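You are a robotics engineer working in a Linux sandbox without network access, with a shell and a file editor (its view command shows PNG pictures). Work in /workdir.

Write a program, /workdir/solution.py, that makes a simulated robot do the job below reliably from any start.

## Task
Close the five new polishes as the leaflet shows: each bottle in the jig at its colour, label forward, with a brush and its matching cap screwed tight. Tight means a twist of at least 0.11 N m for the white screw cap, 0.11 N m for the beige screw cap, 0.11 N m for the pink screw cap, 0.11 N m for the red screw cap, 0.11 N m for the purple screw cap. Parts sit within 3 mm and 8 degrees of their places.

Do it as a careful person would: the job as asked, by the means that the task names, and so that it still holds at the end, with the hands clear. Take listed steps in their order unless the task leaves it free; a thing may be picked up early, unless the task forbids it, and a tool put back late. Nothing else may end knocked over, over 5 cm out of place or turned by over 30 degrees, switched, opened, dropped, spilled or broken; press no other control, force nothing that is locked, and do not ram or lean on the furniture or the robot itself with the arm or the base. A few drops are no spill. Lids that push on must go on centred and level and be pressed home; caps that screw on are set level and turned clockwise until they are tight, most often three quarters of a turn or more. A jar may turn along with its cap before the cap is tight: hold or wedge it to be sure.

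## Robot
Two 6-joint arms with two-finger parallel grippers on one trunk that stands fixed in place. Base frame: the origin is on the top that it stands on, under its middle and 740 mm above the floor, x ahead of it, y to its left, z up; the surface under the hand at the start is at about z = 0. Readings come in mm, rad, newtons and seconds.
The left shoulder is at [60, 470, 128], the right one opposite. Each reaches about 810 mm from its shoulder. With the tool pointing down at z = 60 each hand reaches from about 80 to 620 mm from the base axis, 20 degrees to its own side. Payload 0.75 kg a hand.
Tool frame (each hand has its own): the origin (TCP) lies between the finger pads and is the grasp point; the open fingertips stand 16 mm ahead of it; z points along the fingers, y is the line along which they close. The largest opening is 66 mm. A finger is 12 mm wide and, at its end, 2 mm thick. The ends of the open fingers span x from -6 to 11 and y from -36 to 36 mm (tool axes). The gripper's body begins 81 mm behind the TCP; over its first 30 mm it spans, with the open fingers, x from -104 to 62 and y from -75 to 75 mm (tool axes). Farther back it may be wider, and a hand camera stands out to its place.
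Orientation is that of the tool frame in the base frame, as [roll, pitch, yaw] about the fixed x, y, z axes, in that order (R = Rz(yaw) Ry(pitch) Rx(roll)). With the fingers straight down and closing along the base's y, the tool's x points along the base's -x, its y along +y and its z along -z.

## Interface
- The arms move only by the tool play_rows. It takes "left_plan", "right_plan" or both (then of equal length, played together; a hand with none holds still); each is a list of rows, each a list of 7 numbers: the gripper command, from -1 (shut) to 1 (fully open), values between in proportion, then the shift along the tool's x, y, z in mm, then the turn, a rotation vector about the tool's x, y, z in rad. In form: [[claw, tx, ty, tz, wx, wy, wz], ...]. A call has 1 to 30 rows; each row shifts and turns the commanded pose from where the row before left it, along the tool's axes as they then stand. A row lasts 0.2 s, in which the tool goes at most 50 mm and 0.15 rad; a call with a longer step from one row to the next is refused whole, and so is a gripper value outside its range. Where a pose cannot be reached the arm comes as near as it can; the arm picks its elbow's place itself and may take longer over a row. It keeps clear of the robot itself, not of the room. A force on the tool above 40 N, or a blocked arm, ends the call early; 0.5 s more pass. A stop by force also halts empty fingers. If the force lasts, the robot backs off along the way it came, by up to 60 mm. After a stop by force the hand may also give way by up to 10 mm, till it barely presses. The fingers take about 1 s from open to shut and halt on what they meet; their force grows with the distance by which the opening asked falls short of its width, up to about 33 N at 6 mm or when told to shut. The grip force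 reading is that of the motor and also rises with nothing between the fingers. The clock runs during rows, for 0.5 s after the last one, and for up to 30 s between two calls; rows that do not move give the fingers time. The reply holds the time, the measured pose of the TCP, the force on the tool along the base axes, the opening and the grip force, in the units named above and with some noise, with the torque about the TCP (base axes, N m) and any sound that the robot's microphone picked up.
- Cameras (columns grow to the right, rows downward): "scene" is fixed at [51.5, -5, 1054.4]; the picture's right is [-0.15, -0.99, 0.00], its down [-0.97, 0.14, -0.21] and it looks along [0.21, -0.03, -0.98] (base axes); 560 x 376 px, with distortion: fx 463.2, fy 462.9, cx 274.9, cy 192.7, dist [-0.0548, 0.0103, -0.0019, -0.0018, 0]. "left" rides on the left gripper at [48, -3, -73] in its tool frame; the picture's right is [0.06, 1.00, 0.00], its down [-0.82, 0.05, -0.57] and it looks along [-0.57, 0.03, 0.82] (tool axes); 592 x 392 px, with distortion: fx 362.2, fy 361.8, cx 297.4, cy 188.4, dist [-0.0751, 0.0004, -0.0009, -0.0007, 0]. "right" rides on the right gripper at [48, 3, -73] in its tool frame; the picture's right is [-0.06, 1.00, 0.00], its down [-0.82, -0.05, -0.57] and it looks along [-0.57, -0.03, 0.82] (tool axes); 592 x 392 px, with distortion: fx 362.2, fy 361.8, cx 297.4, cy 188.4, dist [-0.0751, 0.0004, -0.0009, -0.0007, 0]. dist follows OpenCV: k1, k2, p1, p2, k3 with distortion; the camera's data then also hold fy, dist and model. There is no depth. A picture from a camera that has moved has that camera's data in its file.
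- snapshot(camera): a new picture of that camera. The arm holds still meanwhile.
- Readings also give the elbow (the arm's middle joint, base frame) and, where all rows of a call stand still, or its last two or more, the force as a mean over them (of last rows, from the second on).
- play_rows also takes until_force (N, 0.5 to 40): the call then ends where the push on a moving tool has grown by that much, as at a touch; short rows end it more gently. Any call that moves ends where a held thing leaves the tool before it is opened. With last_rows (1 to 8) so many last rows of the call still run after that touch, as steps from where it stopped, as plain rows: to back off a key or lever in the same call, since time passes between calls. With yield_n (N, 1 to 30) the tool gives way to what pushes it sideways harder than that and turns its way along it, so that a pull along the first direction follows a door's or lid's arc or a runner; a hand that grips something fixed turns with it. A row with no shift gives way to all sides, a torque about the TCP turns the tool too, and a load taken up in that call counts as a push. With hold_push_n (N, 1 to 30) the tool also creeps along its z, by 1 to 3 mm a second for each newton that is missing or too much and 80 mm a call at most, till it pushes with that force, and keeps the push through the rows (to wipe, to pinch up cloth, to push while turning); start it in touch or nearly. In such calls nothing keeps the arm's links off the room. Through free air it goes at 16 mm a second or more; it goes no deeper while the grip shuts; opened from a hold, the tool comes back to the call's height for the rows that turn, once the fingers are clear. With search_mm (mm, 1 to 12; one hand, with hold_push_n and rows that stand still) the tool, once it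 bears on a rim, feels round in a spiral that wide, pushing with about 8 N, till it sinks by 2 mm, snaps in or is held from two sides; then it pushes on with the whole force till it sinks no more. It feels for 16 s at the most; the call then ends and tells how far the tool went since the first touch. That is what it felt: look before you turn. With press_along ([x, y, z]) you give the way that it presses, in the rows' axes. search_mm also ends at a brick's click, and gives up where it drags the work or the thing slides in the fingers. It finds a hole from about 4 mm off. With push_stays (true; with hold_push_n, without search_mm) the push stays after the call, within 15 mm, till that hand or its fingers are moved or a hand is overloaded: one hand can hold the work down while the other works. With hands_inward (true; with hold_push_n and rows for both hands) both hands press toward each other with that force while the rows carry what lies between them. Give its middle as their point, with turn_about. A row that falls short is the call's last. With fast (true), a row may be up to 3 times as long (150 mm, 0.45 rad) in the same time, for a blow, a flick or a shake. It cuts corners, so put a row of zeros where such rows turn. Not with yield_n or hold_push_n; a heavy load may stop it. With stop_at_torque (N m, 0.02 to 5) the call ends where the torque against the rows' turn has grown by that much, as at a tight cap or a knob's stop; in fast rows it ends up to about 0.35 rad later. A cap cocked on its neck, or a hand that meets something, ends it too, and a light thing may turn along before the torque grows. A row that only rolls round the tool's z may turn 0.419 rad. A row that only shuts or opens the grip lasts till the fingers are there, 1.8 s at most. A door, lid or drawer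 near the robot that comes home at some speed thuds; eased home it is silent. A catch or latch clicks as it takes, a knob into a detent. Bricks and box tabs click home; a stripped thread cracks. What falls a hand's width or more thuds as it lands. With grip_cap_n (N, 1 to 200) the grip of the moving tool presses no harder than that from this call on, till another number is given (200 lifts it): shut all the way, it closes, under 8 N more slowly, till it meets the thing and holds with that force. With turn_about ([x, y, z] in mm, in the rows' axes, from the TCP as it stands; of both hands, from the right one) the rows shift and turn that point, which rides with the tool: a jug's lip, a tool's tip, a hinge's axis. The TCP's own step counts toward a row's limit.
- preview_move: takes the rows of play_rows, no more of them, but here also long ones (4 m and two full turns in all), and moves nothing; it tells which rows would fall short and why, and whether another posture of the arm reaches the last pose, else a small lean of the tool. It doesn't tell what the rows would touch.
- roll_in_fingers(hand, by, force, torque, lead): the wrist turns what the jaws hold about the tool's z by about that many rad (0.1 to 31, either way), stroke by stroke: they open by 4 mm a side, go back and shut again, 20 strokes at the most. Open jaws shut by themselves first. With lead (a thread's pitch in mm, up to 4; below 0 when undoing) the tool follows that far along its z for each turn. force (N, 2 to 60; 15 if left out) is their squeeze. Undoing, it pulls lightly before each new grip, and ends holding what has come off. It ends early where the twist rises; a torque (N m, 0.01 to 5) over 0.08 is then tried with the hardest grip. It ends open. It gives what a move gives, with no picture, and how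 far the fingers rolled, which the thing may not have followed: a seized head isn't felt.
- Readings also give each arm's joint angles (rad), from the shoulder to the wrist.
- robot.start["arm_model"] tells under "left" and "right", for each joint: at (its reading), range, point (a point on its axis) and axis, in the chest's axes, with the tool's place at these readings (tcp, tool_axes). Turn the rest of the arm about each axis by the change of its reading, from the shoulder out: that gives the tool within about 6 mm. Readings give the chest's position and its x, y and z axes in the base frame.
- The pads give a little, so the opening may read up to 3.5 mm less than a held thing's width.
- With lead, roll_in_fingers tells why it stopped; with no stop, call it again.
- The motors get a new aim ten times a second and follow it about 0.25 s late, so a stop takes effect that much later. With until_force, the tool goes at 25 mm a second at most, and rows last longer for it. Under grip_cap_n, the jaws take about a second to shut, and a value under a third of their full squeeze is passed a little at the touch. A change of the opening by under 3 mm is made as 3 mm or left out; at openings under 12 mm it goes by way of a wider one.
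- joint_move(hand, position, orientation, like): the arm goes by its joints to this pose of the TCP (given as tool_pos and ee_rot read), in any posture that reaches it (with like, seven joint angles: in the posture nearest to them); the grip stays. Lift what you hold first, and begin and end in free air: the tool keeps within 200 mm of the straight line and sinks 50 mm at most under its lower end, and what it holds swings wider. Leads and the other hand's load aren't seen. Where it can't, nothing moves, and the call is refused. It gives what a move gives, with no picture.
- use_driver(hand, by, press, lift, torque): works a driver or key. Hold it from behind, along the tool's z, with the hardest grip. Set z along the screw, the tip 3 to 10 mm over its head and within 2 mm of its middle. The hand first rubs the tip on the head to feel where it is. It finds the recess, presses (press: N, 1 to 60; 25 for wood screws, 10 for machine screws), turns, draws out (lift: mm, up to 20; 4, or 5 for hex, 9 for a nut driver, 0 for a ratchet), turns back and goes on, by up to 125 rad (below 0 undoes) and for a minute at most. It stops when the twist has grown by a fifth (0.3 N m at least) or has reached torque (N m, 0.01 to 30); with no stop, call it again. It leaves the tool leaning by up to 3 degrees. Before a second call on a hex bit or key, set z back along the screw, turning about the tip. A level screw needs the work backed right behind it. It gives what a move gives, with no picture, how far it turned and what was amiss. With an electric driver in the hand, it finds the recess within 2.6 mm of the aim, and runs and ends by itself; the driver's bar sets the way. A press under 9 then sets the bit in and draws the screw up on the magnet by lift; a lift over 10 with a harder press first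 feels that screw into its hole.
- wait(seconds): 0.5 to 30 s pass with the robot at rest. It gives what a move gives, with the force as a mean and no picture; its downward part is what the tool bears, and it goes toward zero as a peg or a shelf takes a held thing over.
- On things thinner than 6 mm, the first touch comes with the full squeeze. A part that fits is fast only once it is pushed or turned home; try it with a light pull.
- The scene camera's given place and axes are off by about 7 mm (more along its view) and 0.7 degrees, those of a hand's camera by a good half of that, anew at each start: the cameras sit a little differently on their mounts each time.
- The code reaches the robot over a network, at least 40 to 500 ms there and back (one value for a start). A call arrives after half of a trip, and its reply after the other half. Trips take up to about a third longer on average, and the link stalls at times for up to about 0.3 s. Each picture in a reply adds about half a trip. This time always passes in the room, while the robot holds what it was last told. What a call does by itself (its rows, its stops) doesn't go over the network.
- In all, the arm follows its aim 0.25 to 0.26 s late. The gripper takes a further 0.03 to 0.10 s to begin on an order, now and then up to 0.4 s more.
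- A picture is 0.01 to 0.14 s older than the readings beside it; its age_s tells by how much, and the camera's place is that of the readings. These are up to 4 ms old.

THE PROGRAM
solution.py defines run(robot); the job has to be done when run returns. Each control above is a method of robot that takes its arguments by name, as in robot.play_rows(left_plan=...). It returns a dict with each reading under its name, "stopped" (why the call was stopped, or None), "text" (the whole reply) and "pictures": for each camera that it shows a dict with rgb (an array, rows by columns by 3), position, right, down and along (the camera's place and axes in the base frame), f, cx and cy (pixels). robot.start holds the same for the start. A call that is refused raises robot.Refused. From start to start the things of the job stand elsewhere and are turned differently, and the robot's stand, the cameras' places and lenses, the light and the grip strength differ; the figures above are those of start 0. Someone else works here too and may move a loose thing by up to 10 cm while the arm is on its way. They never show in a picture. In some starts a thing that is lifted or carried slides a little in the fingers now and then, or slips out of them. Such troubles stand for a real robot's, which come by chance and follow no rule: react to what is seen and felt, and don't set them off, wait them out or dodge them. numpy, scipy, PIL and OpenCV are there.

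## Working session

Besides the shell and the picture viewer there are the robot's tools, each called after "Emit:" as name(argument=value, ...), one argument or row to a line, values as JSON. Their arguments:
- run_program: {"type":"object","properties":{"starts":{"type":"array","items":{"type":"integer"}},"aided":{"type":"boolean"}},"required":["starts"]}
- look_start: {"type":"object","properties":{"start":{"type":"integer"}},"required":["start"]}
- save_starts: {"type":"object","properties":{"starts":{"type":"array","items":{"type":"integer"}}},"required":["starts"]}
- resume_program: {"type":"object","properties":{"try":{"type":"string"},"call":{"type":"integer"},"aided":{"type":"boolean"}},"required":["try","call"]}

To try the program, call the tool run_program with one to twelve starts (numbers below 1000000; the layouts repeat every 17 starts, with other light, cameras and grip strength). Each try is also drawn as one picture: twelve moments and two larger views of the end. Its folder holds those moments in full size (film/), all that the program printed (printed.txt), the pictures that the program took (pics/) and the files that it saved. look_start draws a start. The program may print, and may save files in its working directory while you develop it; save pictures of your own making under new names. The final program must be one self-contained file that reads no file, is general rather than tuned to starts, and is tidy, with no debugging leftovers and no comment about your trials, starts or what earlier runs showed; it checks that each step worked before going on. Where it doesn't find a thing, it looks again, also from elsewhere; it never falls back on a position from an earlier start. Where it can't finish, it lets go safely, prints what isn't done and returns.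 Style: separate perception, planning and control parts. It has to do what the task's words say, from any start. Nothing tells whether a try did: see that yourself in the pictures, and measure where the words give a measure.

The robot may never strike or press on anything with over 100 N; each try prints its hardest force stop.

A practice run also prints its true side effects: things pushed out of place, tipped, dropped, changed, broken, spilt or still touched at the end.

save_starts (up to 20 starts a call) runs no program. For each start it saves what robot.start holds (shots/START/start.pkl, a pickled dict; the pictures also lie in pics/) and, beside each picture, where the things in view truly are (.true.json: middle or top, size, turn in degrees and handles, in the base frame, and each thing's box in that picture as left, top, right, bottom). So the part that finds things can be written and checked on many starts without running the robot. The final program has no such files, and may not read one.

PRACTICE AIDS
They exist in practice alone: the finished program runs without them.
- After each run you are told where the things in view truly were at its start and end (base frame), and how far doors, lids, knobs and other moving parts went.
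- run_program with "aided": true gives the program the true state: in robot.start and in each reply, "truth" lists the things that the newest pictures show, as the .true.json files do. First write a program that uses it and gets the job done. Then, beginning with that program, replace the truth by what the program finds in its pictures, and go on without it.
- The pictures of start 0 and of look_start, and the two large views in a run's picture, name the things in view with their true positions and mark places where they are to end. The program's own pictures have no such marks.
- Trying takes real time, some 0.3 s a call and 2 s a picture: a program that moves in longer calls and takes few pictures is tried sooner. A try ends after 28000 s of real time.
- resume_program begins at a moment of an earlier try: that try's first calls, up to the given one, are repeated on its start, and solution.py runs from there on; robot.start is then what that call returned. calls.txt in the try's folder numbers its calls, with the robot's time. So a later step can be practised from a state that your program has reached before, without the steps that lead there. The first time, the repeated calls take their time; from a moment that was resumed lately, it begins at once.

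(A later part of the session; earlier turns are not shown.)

```bash
cd /workdir/dev; cat src/g_arm.py
```

```text
# ======================================================================================================================
# Control: one arm
# ======================================================================================================================

class Setback(Exception):
    """A step did not go as planned; the job looks again and tries anew."""


class Arm:
    """Moves one hand to true poses, making up for the friction in its joints."""

    STIR = np.array([0.001, 0.003, 0.002, 0.002, 0.002, 0.003])     # smaller steps do not count as a joint's motion
    LEEWAYS = np.array([0.2, 0.2, 1.2, 0.014, 0.014, 0.014])      # shifts and turns that matter equally when steering
    TOUCH = 7.0                                                     # N; friction alone reads as less than this

    def __init__(self, robot, hand):
        self.robot, self.hand, self.reply = robot, hand, robot.start
        self.model = ArmModel(hand, inverse(self.read_pose()) @ camera_pose(robot.start["pictures"][hand]))
        self.aim = self.q               # where the joints are told to be
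        self.trend = np.zeros(6)        # the way each joint went last
        self.driven = np.zeros(6, bool)
        self.width = self.opening

    def read_pose(self):
        axes = Rotation.from_euler("xyz", self.reply[self.hand + "_ee_rot"]).as_matrix()
        return make_pose(axes, self.reply[self.hand + "_tool_pos"])

    @property
    def q(self):
        return backward(self.hand, self.read_pose())

    @property
    def pose(self):
        return self.model.tool(self.q)

    @property
    def opening(self):
        return self.reply[self.hand + "_opening"]

    @property
    def push(self):
        """The force in N with which the hand presses down."""
        return self.reply.get(self.hand + "_mean force", self.reply[self.hand + "_force"])[Z]

    @property
    def twist(self):
        """The torque in N m that the wrist exerts about the tool's axis."""
        return -float(np.dot(self.reply[self.hand + "_moment"], self.read_pose()[:3, Z]))

    def play(self, steps, rest=0, **options):
        """Play rows (shift and turn in the tool's axes) and some still ones; return why they stopped, if they did."""
        claw = float(np.clip(self.width / 33 - 1, -1, 1))
        rows = [[claw, *map(float, step)] for step in list(steps) + [np.zeros(6)] * rest]
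        for first in range(0, len(rows), 30):
            try:
                self.reply = self.robot.play_rows(**{self.hand + "_plan": rows[first:first + 30]}, **options)
            except self.robot.Refused as refusal:
                self.aim = self.q
                raise Setback(f"a move was refused: {refusal}") from None
            if self.reply["stopped"] or "out of reach" in self.reply["text"]:
                self.aim = self.q
                return self.reply["stopped"] or "out of reach"
        return None

    def command(self, aims, rest):
        """Send the joints' aims through these values, the first of which is the present one."""
        poses = forward(self.hand, np.array(aims))[1]
        steps = gap(inverse(poses[:-1]) @ poses[1:], np.eye(4))
        parts = np.ceil(np.maximum(np.linalg.norm(steps[:, :3], axis=1) / 49, np.linalg.norm(steps[:, 3:], axis=1) / 0.148))
        if parts.max() > 1:
            finer = [np.linspace(a, b, int(max(n, 1)) + 1)[1:] for a, b, n in zip(aims, aims[1:], parts)]
            return self.command([aims[0], *np.vstack(finer)], rest)
        self.aim = aims[-1]
        stopped = self.play(steps, rest)
        if stopped:
            raise Setback(f"the {self.hand} arm was stopped: {stopped}")

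    def drive(self, targets, rest):
        """Go through joint angles, each joint's aim leading it by as much as its friction takes."""
        if np.isnan(targets).any():
            raise Setback("a pose is out of reach")
        before, aims = self.q, [self.aim]
        lead, self.driven = self.aim - before, np.zeros(6, bool)
        for q in targets:
            moves = np.abs(q - before) > self.STIR
            self.trend, before = np.where(moves, np.sign(q - before), self.trend), np.where(moves, q, before)
            self.driven |= moves
            lead = np.where(self.driven, self.trend * slack(q), lead)
            aims.append(q + lead)
        self.command(aims, rest)

    def learn(self):
        """After a move through free air, take what friction does not explain for an offset of the joints."""
        q = self.q
        lead = self.aim - q
        self.aim = q + np.clip(lead + 0.7 * self.driven * (self.trend * slack(q) - lead), -slack(q), slack(q))

    def follow(self, path, rest=2):
        """Go through true tool poses in free air."""
        self.drive(self.model.joints(np.asarray(path)), rest)
        self.learn()

    def steer(self, goal, point):
        """Step toward a goal so that a point of the tool gets to its place.

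        Shoulder and elbow are hard to reverse by a known amount, so a slight tilt of the wrist is preferred to that.
        """
        q, exact = self.q, self.model.joints(goal)
        if not np.isnan(exact).any():
            effect = gap(self.model.tool(exact + 1e-4 * np.eye(6)) @ shift(*point), goal @ shift(*point)) / 1e-4
            effect, heavy = effect.T / self.LEEWAYS[:, None], self.trend * [0, 1, 1, 0, 0, 0]
            onward = lsq_linear(effect, effect @ (exact - q), (np.where(heavy > 0, 0, -1), np.where(heavy < 0, 0, 1)), "bvls")
            if onward.cost < 1.0:
                exact = q + onward.x
        self.drive([exact], rest=2)

    def offset(self, goal, point):
        """Where a point of the tool is, from its place in the goal."""
        return (apply(self.pose, point) - apply(goal, point))[0]

    def centre(self, goal, point, within):
        """Without changing its height, bring a point of the tool over its place in the goal."""
        level = shift(z=self.offset(goal, point)[Z]) @ goal
        trail=[] #D
        for tries in range(5):
            offset = self.offset(level, point)
            trail.append(f"{np.hypot(*offset[:2]):.1f}/{offset[Z]:.1f}") #D
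            if np.hypot(*offset[:2]) < within * (1 + tries / 5):
                break
            self.steer(level, point)
            self.learn()
        if len(trail)>1: say('   centre',*trail) #D

    def descend(self, goal, point, until=0.0, step=6.0, give=9.0):
        """Lower a point of the tool straight toward its place till it is this high over it; return its height.

        It ends early where the hand is borne: where it presses, or lags behind its aim by more than give.
        """
        level = height = self.offset(goal, point)[Z]
        trail=[] #D
        while height > until + 0.9 and height - level < (2.5 if self.push > self.TOUCH else give):
            asked = max((height - until) / np.ceil((height - until) / step), 2)
            level -= asked
            self.steer(shift(z=level) @ goal, point)
            before, height = height, self.offset(goal, point)[Z]
            trail.append(f"{np.hypot(*self.offset(goal,point)[:2]):.1f}/{height:.1f}({height-level:+.1f},{self.push:.0f}N)") #D
            if before - height > asked / 2 and self.push < self.TOUCH:
                self.learn()
                level = height
        say('   descend',until,*trail,np.degrees(gap(goal,self.pose)[3:]).round(1))
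        return height

    def feel(self):
        """Press down lightly and feel round in a small spiral till what is held sinks in."""
        self.play([], rest=2, hold_push_n=3, search_mm=3, press_along=(-UP @ self.read_pose()[:3, :3]).tolist())
        self.aim = self.q

    def relax(self):
        """Stop pressing on whatever the hand touches."""
        self.command([self.aim, self.q], rest=2)

    def rise(self, height):
        """Go straight up, as far as the arm reaches."""
        path = line(self.pose, shift(z=height) @ self.pose, 10)
        reached = np.cumprod(joint_room(self.model.joints(path)) > -0.01).astype(bool)
        if reached.any():
            self.follow(path[reached])

    def jaws(self, width):
        if abs(width - self.width) > 0.5:
            self.width = width
            self.play([], rest=4)

    def snap(self):
        return View(self.robot.snapshot(camera=self.hand)["pictures"][self.hand], self.model, self.opening)

    def roll(self, angle, step, lead=0.0, rest=0, **options):
        """Turn about the tool's axis alone, advancing by the lead for each turn."""
        count = max(1, int(np.ceil(abs(angle) / step)))
        row = np.array([0, 0, lead / (2 * np.pi), 0, 0, 1]) * angle / count
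        self.aim = backward(self.hand, forward(self.hand, self.aim)[1] @ shift(z=row[Z] * count) @ turn(Z, angle))
        return self.play([row] * count, rest, **options)
```

```bash
cd /workdir/dev; cat src/h_watch.py
```

```text
# ======================================================================================================================
# Control: moving about and looking
# ======================================================================================================================

OVER_ALL = box(shift(), (1200, 1400, 124))      # the space that loose parts may fill


class Robot:
    """Both arms, of which one works while the other waits at its side."""

    def __init__(self, robot, scene):
        self.scene = scene
        self.arms = [Arm(robot, hand) for hand in HANDS]
        self.waiting = set()

    def arm_of(self, model):
        return next(arm for arm in self.arms if arm.model is model)

    def nearest_first(self, point):
        return sorted(self.arms, key=lambda arm: np.linalg.norm(point[:2] - SHOULDER[arm.hand][:2]))

    def go(self, arm, goal, load=np.zeros((0, 4))):
        """Move a hand through free air, with the spheres of what it holds."""
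        body = np.vstack([hand_spheres(max(arm.opening, arm.width)), load])
        path = route(arm.model, arm.pose, goal, body, self.scene.obstacles())
        if path is None:
            say('   no route',arm.hand,arm.pose[:3,3],goal[:3,3])
            raise Setback(f"the {arm.hand} arm finds no free way")
        self.waiting.discard(arm)
        arm.follow(path, rest=3)

    def go_to_any(self, arm, tools):
        """Move a hand to the first of these poses that it gets to; False if there is none."""
        for tool in tools:
            with contextlib.suppress(Setback):
                self.go(arm, tool)
                return True
        return False

    def park(self, arm):
        if arm not in self.waiting:
            places = shift([250, 250, 300, 200], 0.93 * SHOULDER[arm.hand][Y], [220, 260, 240, 200]) @ attitude(0, 0)
            if not self.go_to_any(arm, places):
                raise Setback(f"the {arm.hand} arm does not get to its side")
            self.waiting.add(arm)

    def make_way(self, arm):
        for other in self.arms:
            if other is not arm:
                self.park(other)

    def usable(self, arm, tools):
        """Which of these poses an open hand may take to look from."""
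        obstacles = self.scene.obstacles() + [OVER_ALL]
        return ((joint_room(arm.model.joints(tools)) > 0.12)
                & (clearance(arm.model, tools, hand_spheres(66), obstacles) > 12))

    def look_from(self, arm, tools):
        """A picture from the first of these poses that the arm can get to, or None."""
        tools = tools[self.usable(arm, tools)][:3]
        if len(tools):
            self.make_way(arm)
            if self.go_to_any(arm, tools):
                arm.jaws(66)
                return arm.snap()
        return None

    def overview(self, point, arm=None, far=300):
        """A picture of the table around a point, or None."""
        for arm in [arm] if arm else self.nearest_first(point):
            outward = bearing(point - SHOULDER[arm.hand])
            view = self.look_from(arm, viewpoints(arm.model, point, outward + np.array([0, 0.6, -0.6, 1.5, -1.5]),
                                                  np.radians([-20, -10, 0, -30, 15]), [far, far - 50]))
            if view:
                return view
        return None


class Watch:
    """Keeps the scene true to the table by looking with the hand cameras."""

    SURVEY = ((330, 390), (330, 240), (330, 80), (220, 0), (110, 80), (110, 240), (220, 160), (200, 390))
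    WIDER = ((420, 0), (420, 160), (450, 320), (400, 480), (20, 160), (20, 300), (240, 500))
    # Views of the jig: how far along it, the heading against the way from the shoulder, the lean (degrees), the range.
    CALIBRATION = ((-70, -70, -15, 200), (70, -70, 15, 240), (0, -35, 35, 220), (0, 0, -25, 300), (-70, 0, 0, 190),
                   (70, 10, -10, 190), (0, 35, 25, 260), (70, 70, -15, 200), (-70, 70, 15, 220), (0, 130, 0, 220))

    def __init__(self, robot, scene):
        self.robot, self.scene = robot, scene
        self.sightings = []

    def sweep(self, places):
        """Pictures of these places, mirrored for the right arm."""
        views = [self.robot.overview(np.array([x, np.sign(SHOULDER[arm.hand][Y]) * y, 0.0]), arm)
                 for arm in self.robot.arms for x, y in places]
        return [view for view in views if view]

    def sight_jig(self, view):
        """Improve the calibration by a view, if the jig shows in it."""
        view.update()
        fit = find_jig(view, self.scene.jig)
        if fit:
            self.sightings.append((view, inverse(view.pose) @ fit.pose, fit.information))
            self.scene.jig, misfits = calibrate(self.sightings, fit.pose if self.scene.jig is None else self.scene.jig)
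            say('  jig',view.model.hand,round(fit.quality,2),misfits[-1].round(1))

    def calibrate(self):
        for arm in self.robot.arms:
            side = np.sign(SHOULDER[arm.hand][Y])
            for along, heading, lean, far in self.CALIBRATION:
                target = apply(self.scene.jig, [along, 0, JIG_SIZE[Z]])[0]
                headings = bearing(target - SHOULDER[arm.hand]) + side * np.radians(heading) * np.array([1, 0.6])
                view = self.robot.look_from(arm, viewpoints(arm.model, target, headings,
                                                            np.radians([lean, lean / 2, 0, 15, 30]), [far, far + 40]))
                if view:
                    self.sight_jig(view)
                    yield view
        while True:
            self.scene.jig, misfits = calibrate(self.sightings, self.scene.jig)
            if misfits.max() < 5:
                break
            say('  outlier',misfits.max())
            self.sightings.pop(np.argmax(misfits))
        say('CAL',{a.hand:a.model.errors.tolist() for a in self.robot.arms})
        if any(sum(view.model is arm.model for view, _, _ in self.sightings) < 5 for arm in self.robot.arms):
            raise Setback("the jig was not seen often enough to calibrate the arms")

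    def map_scene(self):
        """Survey the table, calibrate both arms on the jig, and find all things."""
        scene, views = self.scene, []
        for places in (self.SURVEY, self.WIDER):
            views += self.sweep(places)
            for view in views:
                self.sight_jig(view)
            if scene.jig is not None:
                break
        else:
            raise Setback("the jig was not found")
        for view in views:
            view.update()
        scene.leaflet = find_leaflet(views)
        views += list(self.calibrate())
        for view in views:
            view.update()
        scene.leaflet, scene.rack = find_leaflet(views), find_rack(views)
        if scene.leaflet is None or scene.rack is None:
            views += self.sweep(self.WIDER)
            scene.leaflet, scene.rack = find_leaflet(views), find_rack(views)
        if scene.leaflet is None or scene.rack is None:
            raise Setback("the leaflet or the brush rack was not found")
        for brush, hole in zip(scene.brushes, HOLES):
            brush.pose, brush.sunk = scene.rack @ shift(*hole), BRUSHES.sunk
        for pair in zip(scene.bottles, scene.caps):
            self.recognise(views, pair)
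        self.sightings.clear()
        for part in scene.parts:
            if part.pose is None:
                self.search(part)
        scene.no_room = [column(*part.middle[:2], 60, BOARD_TOP) for part in scene.bottles if part.pose is not None]
        scene.mapped = True
        say('MAP jig',scene.jig[:2,3],np.degrees(bearing(scene.jig[:3,X])),'leaflet',scene.leaflet[:2,3],'rack',scene.rack[:2,3])

    def guesses(self, views, part):
        """Where these views may show a loose part: each guess is a part of its own, and comes with its likeness."""
        found, spots = [], list(filter(self.scene.is_open_ground, colour_spots(views, part)))
        for spot in spots[:8] if part.kind is BRUSHES else spots:
            guess = Part(part.kind, part.colour, views=best_views(views, spot, 4))
            if guess.views:
                guess.pose, like = fit_resting(guess.views, guess, spot, self.scene.levels(part.kind, spot))[0]
                if self.scene.has_room(guess, part):
                    found.append((guess, like))
        return found

    def adopt(self, part, guess):
        part.pose, part.sunk, part.pocket, part.views, part.looks = guess.pose, guess.sunk, guess.pocket, guess.views, guess.looks
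        part.last = None
        self.orient(part)

    def recognise(self, views, parts):
        """Find parts of one colour where these views show them beyond doubt."""
        def worth(choice):
            middles = [guess.middle for guess, _ in choice if guess]
            apart = all(np.linalg.norm(a - b) > 18 for a, b in itertools.combinations(middles, 2))
            return apart * sum(like for _, like in choice)

        options = [[(None, 0.0)] + [(guess, like) for guess, like in self.guesses(views, part) if like > part.kind.likeness]
                   for part in parts]
        for part, (guess, like) in zip(parts, max(itertools.product(*options), key=worth)):
            if guess:
                self.adopt(part, guess)
                say('  found',part,part.middle,round(like,2))

    def confirm(self, part, guess):
        """Look at a guess from close by and from two sides; if it holds, it is what is known of the part."""
        while guess.looks < 2:
            view = self.close_view(guess)
            if view is None:
                return False
            guess.views, guess.looks = guess.views + [view], guess.looks + 1
        if guess.nested:
            guess.pose, like = refit(guess.views, guess, guess.pose, slide=2.0, rise=1.0)
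        else:
            guess.pose, like = fit_loose(guess.views, guess, self.scene.levels(part.kind, guess.core))
        say('  CONFIRM',part,guess.middle,np.degrees(np.arccos(0.9999*guess.pose[Z,Z])).round(),guess.nested,round(like,2))
        if like < part.kind.likeness - 0.07 or not self.scene.has_room(guess, part):
            return False
        self.adopt(part, guess)
        return True

    def search(self, part):
        """Look for a missing part around where it was last seen, then all over the table."""
        near, tried, doubtful = [], [], []
        everywhere = [np.array([x, side * y, 0.0]) for x, y in self.SURVEY + self.WIDER for side in (1, -1)]
        if part.last is not None:
            near = [part.last * [1, 1, 0] + [x, y, 0] for x, y in ((0, 0), (-90, 0), (0, 90), (90, 0), (0, -90))]
            everywhere.sort(key=lambda point: np.linalg.norm(point - part.last))
        part.last = None

        def holds(guesses):
            for guess, _ in best_first(guesses):
                if all(np.linalg.norm(guess.middle - middle) > 8 for middle in tried):
                    tried.append(guess.middle)
                    if self.confirm(part, guess):
                        return True
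            return False

        for points in (near, everywhere):
            for view in filter(None, (self.robot.overview(point, far=260) for point in points)):
                self.observe(view)
                guesses = self.guesses([view], part)
                for nest in self.scene.nests(part):
                    if view.shows(apply(nest.pose, nest.outline[:, POINT])).mean() > 0.8:
                        nest.views = [view]
                        guesses.append((nest, refit([view], nest, nest.pose, slide=2.0, rise=1.0)[1]))
                say('  search',part,view.eye,[(g.middle.round(),round(l,2)) for g,l in guesses if l>0.3])
                if holds([found for found in guesses if found[1] > part.kind.plausible]):
                    return
                doubtful += [found for found in guesses if 0.2 < found[1] <= part.kind.plausible]
            if holds(best_first(doubtful)[:3]):
                return
            doubtful = best_first(doubtful)[3:]

    def find_missing(self):
        """Look for the parts that have gone missing since the last time."""
        for part in 2 * self.scene.parts:
            if part.pose is None and part.last is not None:
                self.search(part)

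    def lose(self, part):
        say('  LOST',part,part.middle)
        part.last, part.pose, part.pocket, part.sunk = part.middle, None, None, -1.0
        part.views, part.looks, part.oriented, part.tight = [], 0, False, False

    def blinds(self, part):
        """What may hide a part from a camera."""
        return self.scene.furniture() + self.scene.bodies(part)

    def orient(self, part):
        """Tell from a part's views which way round it is."""
        part.oriented = part.kind is BRUSHES or part.pocket is not None
        if not part.oriented:
            evidence = face_evidence(part, part.views, self.blinds(part))
            part.pose = telling_faces(part)[np.argmax(evidence)][0]
            part.oriented = np.diff(np.sort(evidence)[-2:])[0] > 1.35
            say('  evidence',part,evidence,part.oriented)

    def follow_up(self, part, view):
        """Add a view to what is known of a loose part. False if the part is not where it was thought to be."""
        views = best_views(part.views, part.middle, 3) + [view]
        for afresh in (False,) if part.nested else (False, True) if part.looks >= 2 else (True,):
            if afresh:
                pose, _ = fit_loose(views, part, self.scene.levels(part.kind, part.core))
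            else:
                pose, _ = refit(views, part, part.pose, tilt=0.2 if is_upright(part.pose) else 1.0)
            alone, like = refit([view], part, pose, slide=1.5)
            at=shift(z=part.mid_height) #D
            say('  follow',part,part.looks,afresh,np.degrees(np.arccos(0.99999*pose[Z,Z])).round(),gap(pose@at,part.pose@at)[:3],gap(alone@at,pose@at)*[1,1,1,57,57,57],round(like,2))
            if like > part.kind.plausible and np.linalg.norm(np.diff(apply(np.array([alone, pose]), part.mid_height * UP), axis=0)) < 2.5:
                part.pose, part.views = pose, part.views + [view]
                if afresh or not part.oriented:
                    self.orient(part)
                return True
        return False

    def follow_rack(self, view):
        """Keep up with the rack, which shifts a little as brushes are drawn from it."""
        scene = self.scene
        fit = fit_outline([view], RACK, scene.rack, on_table(3, 1.5), (7, 4, 2, 1.3))
        say('  rack',gap(fit.pose,scene.rack)*[1,1,1,57,57,57],round(fit.quality,2),round(fit.shown,2))
        if fit.quality > 0.5 and fit.shown > 0.3 and np.abs(apply(fit.pose, HOLES) - apply(scene.rack, HOLES)).max() > 1.5:
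            for brush in scene.brushes:
                if brush.nested and brush.pocket is None:
                    brush.pose, brush.views = fit.pose @ inverse(scene.rack) @ brush.pose, []
            scene.rack = fit.pose

    def observe(self, view, target=None):
        """Follow the target and the loose parts around it in a new view. False if one of them has been moved."""
        in_place = True
        for part in self.scene.parts:
            if part.pose is None or part.pocket is not None or part.kind is BRUSHES and part is not target:
                continue
            top = apply(part.pose, [0, 0, 0.6 * part.kind.height])
            plain = (view.shows(apply(part.pose, part.outline[:, POINT])).mean() > 0.9 and view.scale(part.middle) > 1.1
                     and unhidden(view.eye, top + circle(9, 0, 6), self.blinds(part)))
            if part is target or plain:
                if self.follow_up(part, view):
                    part.looks += int(part is target or view.scale(part.middle) > 1.5)
                elif part is target or cover(view, part, part.pose)[1] < 0.2:
                    in_place = False
                    self.lose(part)
        return in_place

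    def close_view(self, part):
        """A picture of a part from where it tells most that is not yet known, or None."""
        blinds, faces, middle = self.blinds(part), [], part.middle
        if not part.oriented and part.kind is not BRUSHES:
            evidence = face_evidence(part, part.views, blinds)
            faces = [face for (_, face), known in zip(telling_faces(part), evidence) if known > -1.4]
        earlier = [unit(view.eye - middle) for view in part.views[len(part.views) - part.looks:]]
        for arm in self.robot.nearest_first(middle):
            tools = viewpoints(arm.model, middle, np.arange(0, 6.28, np.pi / 8), np.radians([-25, -10, 5, 20, 30]), [165, 190, 220])
            tools = tools[self.robot.usable(arm, tools)]
            eyes = (tools @ arm.model.lens)[:, :3, 3]
            worth = [sum(legibility(part, eye, face, blinds) for face in faces)
                     + min([1.0] + [np.linalg.norm(unit(eye - middle) - way) / 0.7 for way in earlier])
                     + 2.0 * unhidden(eye, middle + circle(7, 0, 4), blinds) - np.linalg.norm(eye - middle) / 150 for eye in eyes]
            effort = np.abs(arm.model.joints(tools) - arm.q).max(1)
            view = self.robot.look_from(arm, tools[np.argsort(0.06 * effort - np.array(worth))])
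            if view:
                return view
        return None

    def study(self, part):
        """Look at a loose part until its pose is sure and, if that can be seen, which way round it is."""
        for _ in range(6):
            if part.pose is None:
                self.search(part)
            self.find_missing()
            if part.pose is None:
                raise Setback(f"the {part} was not found")
            if part.pocket is not None or part.oriented and part.looks >= 2:
                return
            view = self.close_view(part)
            if view is None:
                break
            if part.kind is BRUSHES and part.nested:
                self.follow_rack(view)
            self.observe(view, part)
        if part.looks < 2:
            raise Setback(f"the {part} could not be made out")

    def verify(self, part, view):
        """Make sure that a part sits where it was put, by this view or, failing that, by others."""
        part.views, part.looks = [], 0
        while view and part.looks < 3:
            pose, like = refit([view], part, part.pose, slide=1.5, rise=1.0)
            away = np.linalg.norm(apply(pose, part.mid_height * UP)[0] - part.middle)
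            say('  SEAT',part,apply(pose, part.mid_height * UP)[0] - part.middle,round(like,2))
            if like > part.kind.plausible and away < 3.5:
                return
            part.views, part.looks = part.views + [view], part.looks + 1
            view = self.close_view(part)
        self.lose(part)
        raise Setback(f"the {part} is not where it was put")
```

```bash
cd /workdir/dev; cat src/i_hands.py src/j_job.py; cat exp7.py; cat build.sh
```

```text
# ======================================================================================================================
# Control: taking, setting and screwing
# ======================================================================================================================

def receiver(kind, pocket):
    """The outline, in the jig's frame, of what takes a part of this kind at a pocket."""
    def placed(outline, sunk, seat):
        return outline[outline[:, Z] > sunk] + np.r_[POCKETS[pocket, :2], seat, np.zeros(10)]

    if kind is BOTTLES:
        return JIG
    neck = placed(BOTTLE, 30, BOTTLES.seat)
    return neck if kind is BRUSHES else np.vstack([neck, placed(BRUSH, BRUSHES.entry, BRUSHES.seat)])


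class Handling:
    """What the hands do with the parts."""

    PINCH = (PAD, 0, TIP - 5)       # the point of the tool that is steered when it is empty
    SNUG, TIGHT = 0.1, 0.2          # N m: where a cap is turned on with care, and where it is left

    def __init__(self, robot, watch, scene):
        self.robot, self.watch, self.scene = robot, watch, scene
        self.arm, self.style = robot.arms[0], None      # the working arm, and the way it takes things
        self.part, self.hold = None, None               # what it holds, and the pose of that in the tool frame

    def has_grip(self):
        return -3.8 < self.arm.opening - self.style.width < 1.5

    def begin(self, arm, tool, style):
        """Bring an arm over a tool pose with its fingers ready, the other one being out of the way."""
        self.robot.make_way(arm)
        self.arm, self.style = arm, style
        arm.jaws(style.opening)
        self.robot.go(arm, shift(z=STANDOFF) @ tool)

    def carry(self, move):
        """Take a part and set it at its goal; if that keeps failing, put it down on the table."""
        depth = self.grasp(move)
        for attempt in range(3):
            try:
                if not attempt:
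                    self.arm.rise(max(depth + 14, 30))
                    self.hold = self.check_hold(self.arm.snap())
                return self.set(move.goal, move.pocket)
            except Setback as setback:
                print("setback:", setback)
                say('SETBACK in carry',setback)
                self.get_clear()
                if self.part is None:
                    raise Setback(f"the {move.part} did not get to its place") from None
        self.put_down()
        raise Setback(f"the {move.part} had to be put down")

    def grasp(self, move):
        """Close the fingers on a part, following it by sight on the way down; return how deep it sits in a hole."""
        part, kind, arm = move.part, move.part.kind, self.robot.arm_of(move.model)
        arm.model.mishaps.append(part.pose @ move.grip)
        self.begin(arm, part.pose @ move.grip, move.style)
        for height in (STANDOFF, 24):
            if height < STANDOFF:
                arm.descend(part.pose @ move.grip, self.PINCH, height, step=12)
            before = part.pose
            if not self.watch.observe(arm.snap(), part) or np.abs(gap(part.pose, before) / [12, 12, 12, 0.4, 0.4, 0.4]).max() > 1:
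                raise Setback(f"something was moved near the {part}")
        goal = part.pose @ move.grip
        arm.centre(goal, self.PINCH, 1.5)
        if arm.descend(goal, self.PINCH) > 3:
            part.looks = 0
            raise Setback(f"the hand does not get down to the {part}")
        arm.centre(goal, self.PINCH, 1.2)
        arm.jaws(0)
        say('  gripped',part,arm.opening,gap(arm.pose,goal)*[1,1,1,57,57,57])
        if not self.has_grip():
            part.looks = 0
            raise Setback(f"the fingers missed the {part}")
        arm.model.mishaps.pop()
        at_pinch, depth = shift(z=kind.pinches[0][0]), max(part.sunk, 0)
        planned, found = inverse(move.grip) @ at_pinch, inverse(arm.pose) @ part.pose @ at_pinch
        self.part, self.hold = part, nudge(planned, gap(found, planned) * [1, 0, 1, 0, 1, 0]) @ inverse(at_pinch)
        self.watch.lose(part)
        return depth

    def check_grip(self):
        if not self.has_grip():
            raise Setback(f"the {self.part} slipped out of the fingers")

    def check_hold(self, view):
        """Make sure that the part is still in the fingers, and see how it sits there."""
        self.check_grip()
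        hold, slid = fit_held(view, self.part, self.hold)
        at=shift(z=self.part.kind.pinches[0][0]) #D
        say('  HOLD',self.part,gap(hold@at,self.hold@at)*[1,1,1,57,57,57],'SLID' if slid else '',self.hold[:3].ravel().round(4).tolist())
        if slid:
            self.hold = hold
        view.hide(silhouette(view, self.part, view.tool @ hold))
        return hold

    def aim(self, view, goal, pocket):
        """The goal as the picture shows it."""
        if pocket is None:
            return goal
        fit = fit_outline([view], receiver(self.part.kind, pocket), self.scene.jig,
                          trust([1.0, 1.0, 0.4, 0.02, 0.02, 0.02]), (5, 3, 2, 1.3))
        say('  AIM',gap(fit.pose,self.scene.jig)[:3],round(fit.quality,2),round(fit.shown,2))
        return goal if fit.quality < 0.35 else shift(*gap(fit.pose, self.scene.jig)[:2]) @ goal

    def rate_goals(self, goal):
        """The twins of a goal, and the ease of setting the held part at each."""
        goals = twins(self.part.kind, goal)
        return goals, ease(self.arm.model, shift(z=2) @ goals @ inverse(self.hold), self.style.opening, self.scene.obstacles())

    def set(self, goal, pocket):
        """Set the held part at the goal: in its place at a pocket or, with none, on the table."""
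        arm, part, kind = self.arm, self.part, self.part.kind
        entry = 0.0 if pocket is None else kind.entry
        goals, worth = self.rate_goals(goal)
        if not np.isfinite(worth.max()):
            raise Setback(f"the {part} cannot be set the way it is held")
        goal = goals[np.argmax(worth)]
        arm.model.mishaps.append(goal @ inverse(self.hold))
        self.robot.go(arm, shift(z=max(STANDOFF, entry + 14)) @ goal @ inverse(self.hold), held_spheres(kind, self.hold))
        tool, foot = self.line_up(goal, pocket, entry)
        self.insert(tool, foot, entry)
        arm.model.mishaps.pop()
        arm.jaws(self.style.opening)
        part.pose, part.pocket, part.last, part.turned, self.part = goal, pocket, None, 0.0, None
        part.oriented, part.sunk = (kind is BRUSHES, -1.0) if pocket is None else (True, kind.sunk)
        arm.rise(STANDOFF)
        if pocket is not None:
            self.watch.verify(part, arm.snap())

    def line_up(self, goal, pocket, entry):
        """By sight, bring the held part just over its goal; return the tool's pose there and the part's foot in it."""
        arm = self.arm
        for height in (entry + 12, entry + 4, entry + 4):
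            view = arm.snap()
            hold = self.check_hold(view)
            tool, foot = self.aim(view, goal, pocket) @ inverse(hold), hold[:3, 3]
            offset = arm.offset(tool, foot)
            say('  over',height,offset)
            if np.hypot(*offset[:2]) < 0.8 and offset[Z] < entry + 6:
                break
            arm.descend(tool, foot, height, step=9 if height > entry + 4 else 5)
            arm.centre(tool, foot, 0.7 if height < entry + 12 else 1.5)
        return tool, foot

    def insert(self, tool, foot, entry):
        """Lower the held part till it is borne at its goal, feeling for the way in where it catches."""
        arm = self.arm
        left = arm.descend(tool, foot, step=5, give=5)
        for _ in range(2):
            if left > 3.5 and entry:
                self.check_grip()
                arm.feel()
                say('  FELT',arm.offset(tool,foot),arm.reply['text'][-150:].replace('\n',' '))
                left = arm.descend(tool, foot, step=5, give=5)
        arm.relax()
        self.check_grip()
        if left > (3.5 if entry else 10):
            raise Setback(f"the {self.part} does not go in")

    def put_down(self):
        """Get rid of the held part gently: on open ground if it can be, else straight below."""
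        rests = list(table_rests(self.scene, self.part, 2))
        worth = np.array([self.rate_goals(rest)[1].max() for rest in rests])
        for i in np.argsort(-worth)[:min(3, np.isfinite(worth).sum())]:
            if self.part is not None:
                try:
                    return self.set(rests[i], None)
                except Setback:
                    self.get_clear()
        if self.part is not None:
            with contextlib.suppress(Setback):
                self.arm.descend(shift(z=-self.arm.pose[Z, 3]) @ self.arm.pose, self.PINCH, give=5)
            self.part.last, self.part = self.arm.pose[:3, 3], None
            self.get_clear()

    def get_clear(self):
        """After a setback, see whether the working hand still holds something, and lift it over all things."""
        arm = self.arm
        for _ in range(2):
            with contextlib.suppress(Setback):
                arm.play([], rest=2)
                if self.part is not None and not self.has_grip():
                    self.part.last, self.part = arm.pose[:3, 3], None
                if self.part is None and arm.width < 1:
                    arm.jaws(arm.opening + LEEWAY + 2)
                if arm.pose[Z, 3] < 125:
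                    arm.rise(125 - arm.pose[Z, 3])
                return

    def screw(self, cap):
        """Turn a cap that has been set on its bottle, stroke by stroke, until it is tight."""
        def worth(option):
            arm, start, span = option
            return span + 0.3 * (span > 0 and arm is self.arm and arm.model.joints(start)[2] > 0.7)

        seat, style = self.scene.seat(CAPS, cap.pocket), Style(CAPS, leeway=LEEWAY + 2)
        arm, start, span = max(((arm, *screwing_sweep(arm.model, seat, style.opening, self.scene.obstacles(cap)))
                                for arm in self.robot.nearest_first(cap.middle)), key=worth)
        if span < 0.5:
            raise Setback(f"no hand can turn the {cap}")
        self.begin(arm, start, style)
        self.watch.verify(cap, arm.snap())
        if cap.looks:
            self.begin(arm, start, style)
        snug, axis = False, (0, 0, self.PINCH[Z])
        arm.descend(start, axis, 16, step=10)
        arm.centre(start, axis, 1.0)
        for stroke in range(int(3.2 * 2 * np.pi / span) + 2):
            arm.descend(start, axis, 1.5 + cap.pose[Z, 3] - seat[Z, 3])
            arm.centre(start, axis, 1.2 if stroke else 0.8)
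            arm.jaws(0)
            if not self.has_grip():
                raise Setback(f"the fingers missed the {cap}")
            begin = arm.q[5]
            snug = snug or arm.roll(span, 0.12, THREAD_PITCH, stop_at_torque=self.SNUG) is not None
            say('  stroke',arm.hand,round(arm.q[5]-begin,2),arm.pose[:3,3]-start[:3,3],round(arm.twist,2),arm.reply[arm.hand+'_force'],arm.opening,snug)
            if snug:
                cap.tight = self.tighten(begin + span + 0.1)
                snug = arm.q[5] > begin + span
            if cap.tight and cap.turned + arm.q[5] - begin < 2 * np.pi:
                cap.tight = False
                arm.roll(begin - arm.q[5], 0.12, THREAD_PITCH)
                raise Setback(f"the {cap} binds before it is down")
            cap.turned += arm.q[5] - begin
            cap.pose = self.scene.seat(CAPS, cap.pocket, cap.turned)
            arm.jaws(style.opening)
            if cap.tight:
                break
            arm.roll(begin - arm.q[5], 0.4, rest=1)
        say('  SCREWED',cap,cap.tight,round(cap.turned/6.283,2))
        if not cap.tight:
            raise Setback(f"the {cap} does not get tight")
        cap.pose = shift(z=-THREAD_LENGTH) @ seat
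        arm.rise(STANDOFF)
        self.watch.verify(cap, arm.snap())

    def tighten(self, limit):
        """Turn on in small steps, up to this angle of the wrist; True once the twist is well over what is asked."""
        arm, twists, best = self.arm, [0.0] * 3, 0.0
        while arm.q[5] < limit and len(twists) < 21 and best < self.TIGHT:
            arm.roll(0.05, 0.05, THREAD_PITCH, rest=1)
            twists.append(arm.twist)
            best = max(best, np.mean(twists[-3:]))
        say('   creep',np.array(twists[3:]))
        return best >= self.TIGHT * (1.0 if len(twists) < 21 else 0.8)


# ======================================================================================================================
# The job
# ======================================================================================================================

class Job:
    """The leaflet's steps in their order: all bottles, all brushes, then the caps."""

    def __init__(self, robot):
        self.scene = Scene()
        self.robot = Robot(robot, self.scene)
        self.watch = Watch(self.robot, self.scene)
        self.handling = Handling(self.robot, self.watch, self.scene)

    def plan(self, parts, pocket):
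        move = plan([arm.model for arm in self.robot.arms], self.scene, parts, pocket)
        if move is None:
            parts[0].looks = 0
            raise Setback(f"no hand can bring the {parts[0]} to its place")
        return move

    def advance(self, kind, pocket):
        """Make one move toward having a part of this kind in place at a pocket."""
        self.watch.find_missing()
        if self.scene.lacking(pocket) is not kind:
            return
        parts = [part for part in self.scene.parts
                 if part.kind is kind and (part.pocket is None if kind is BRUSHES else part.colour == pocket)]
        known = [part for part in parts if part.pose is not None]
        part = self.plan(known, pocket).part if len(known) > 1 else (known or parts)[0]
        if part.pocket is not None:
            self.handling.screw(part)
            return
        self.watch.study(part)
        if part.pocket is None:
            move = self.plan([part], pocket)
            say('MOVE',part,pocket,move.model.hand,'ENDS'*move.style.by_ends+'NARROW'*(move.style.leeway<5),np.degrees(np.arcsin(np.clip(move.grip[Z,X],-1,1))).round(),np.degrees(np.arccos(-0.99999*move.grip[Z,Z])).round(),np.degrees(np.arccos(-0.99999*(part.pose@move.grip)[Z,Z])).round(),move.pocket is not None,round(move.worth,1),part.middle)
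            self.handling.carry(move)

    def persist(self, step, done):
        """Repeat a step until it has its effect, or has gone wrong or led nowhere too often."""
        patience = 12
        while patience > 0 and not done():
            try:
                step()
                patience -= 2
            except Setback as setback:
                print("setback:", setback)
                say('SETBACK',setback)
                self.handling.get_clear()
                patience -= 3

    def work(self):
        scene = self.scene
        self.persist(self.watch.map_scene, lambda: scene.mapped)
        for kind, hand in ((BOTTLES, "left"), (BRUSHES, "right"), (CAPS, "right")) if scene.mapped else ():
            far_first = np.argsort(-np.linalg.norm(apply(scene.jig, POCKETS) - SHOULDER[hand], axis=1)).tolist()
            for pocket in 2 * far_first:
                self.persist(lambda: self.advance(kind, pocket), lambda: scene.lacking(pocket) is not kind)

    def finish(self):
        """Let go, take the hands away, and tell what has been done and what has not."""
        if self.handling.part is not None:
            self.handling.put_down()
        for arm in self.robot.arms:
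            self.persist(lambda: self.robot.park(arm), lambda: arm in self.robot.waiting)
        undone = {BOTTLES: "its bottle is not in the jig", BRUSHES: "it has no brush", CAPS: "its cap is not screwed tight"}
        for pocket, colour in enumerate(COLOURS):
            kind = self.scene.lacking(pocket)
            print(f"{colour} polish:", f"not done, {undone[kind]}" if kind else "closed")
            say('RESULT',colour,kind and kind.name)


def run(robot):
    job = Job(robot)
    try:
        job.work()
    finally:
        job.finish()


import pickle
def say(*a): pass
def run(robot):
    arm=Arm(robot,'right'); M=arm.model; M.set_errors(np.array([0.0020672257477612923, 0.0035558643539989787, -0.002973159153033034, 0.001970111375070164, -0.008436455292715335, 0.007365974185466383, -6.6831771353376475, -1.485314211765639, -0.4028344809091669, -0.002510500060277968, -0.0001243622596150389, 1.435159332415627e-05, -4.886637490274124, 1.8668138896064908, 9.652709667635758, -0.004243296714395111, -0.0016170769239433906, -0.00017283293494235077])); out=[]; rng=np.random.default_rng(0)
    arm.follow(sweep(M,arm.q,M.joints(shift(280,-380,150)@attitude(0,0)),35))
    cap=np.array([[-4.704607340914202e-06, 0.9997398076082629, 0.0228104594706223, 158.51645187389107], [-2.41449411601209e-05, 0.022810459350662813, -0.999739807330504, -373.831830940821], [-0.9999999996974445, -5.254140438324739e-06, 2.4031344575621316e-05, 11.715652297090982], [0.0, 0.0, 0.0, 1.0]])
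    for style in (Style(CAPS),Style(CAPS,True),Style(CAPS,False,4.),Style(CAPS,True,4.)):
        arm.jaws(style.opening); here=forward('right',arm.aim)[1]
        G,_=style.grips(); T=(twins(CAPS,cap)[:(1 if style.by_ends else 10),None]@G).reshape(-1,4,4)
        T=T[clearance(M,T,hand_spheres(style.opening),[])>0.8]; T=T[joint_room(M.joints(T))>0.07]
        for t in T[rng.permutation(len(T))[:70]]:
            radial=unit((t[:3,3]-SHOULDER['right'])*[1,1,0]); res=[]
            for slant in (UP,-t[:3,Z]/max(-t[Z,Z],0.5),UP+0.7*radial):
                q=M.joints(shift(*(np.linspace(60,0,21)[:,None]*slant).T)@t)
                if joint_room(q).min()<0: res.append('joint'); continue
                seq=np.concatenate([here[None],forward('right',q)[1]]); steps=gap(inverse(seq[:-1])@seq[1:],np.eye(4))
                res.append(robot.preview_move(right_plan=[[style.opening/33-1,*map(float,s)] for s in steps])['text'])
            out.append((style.by_ends,style.leeway,t,res))
    pickle.dump(out,open('probe.pkl','wb'))
cd /workdir/dev; cat src/[a-z]_*.py devlog.py > ../solution.py; python -m pyflakes ../solution.py 2>/dev/null; python -c "compile(open('/workdir/solution.py').read(),'s','exec')"; wc -l ../solution.py
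```

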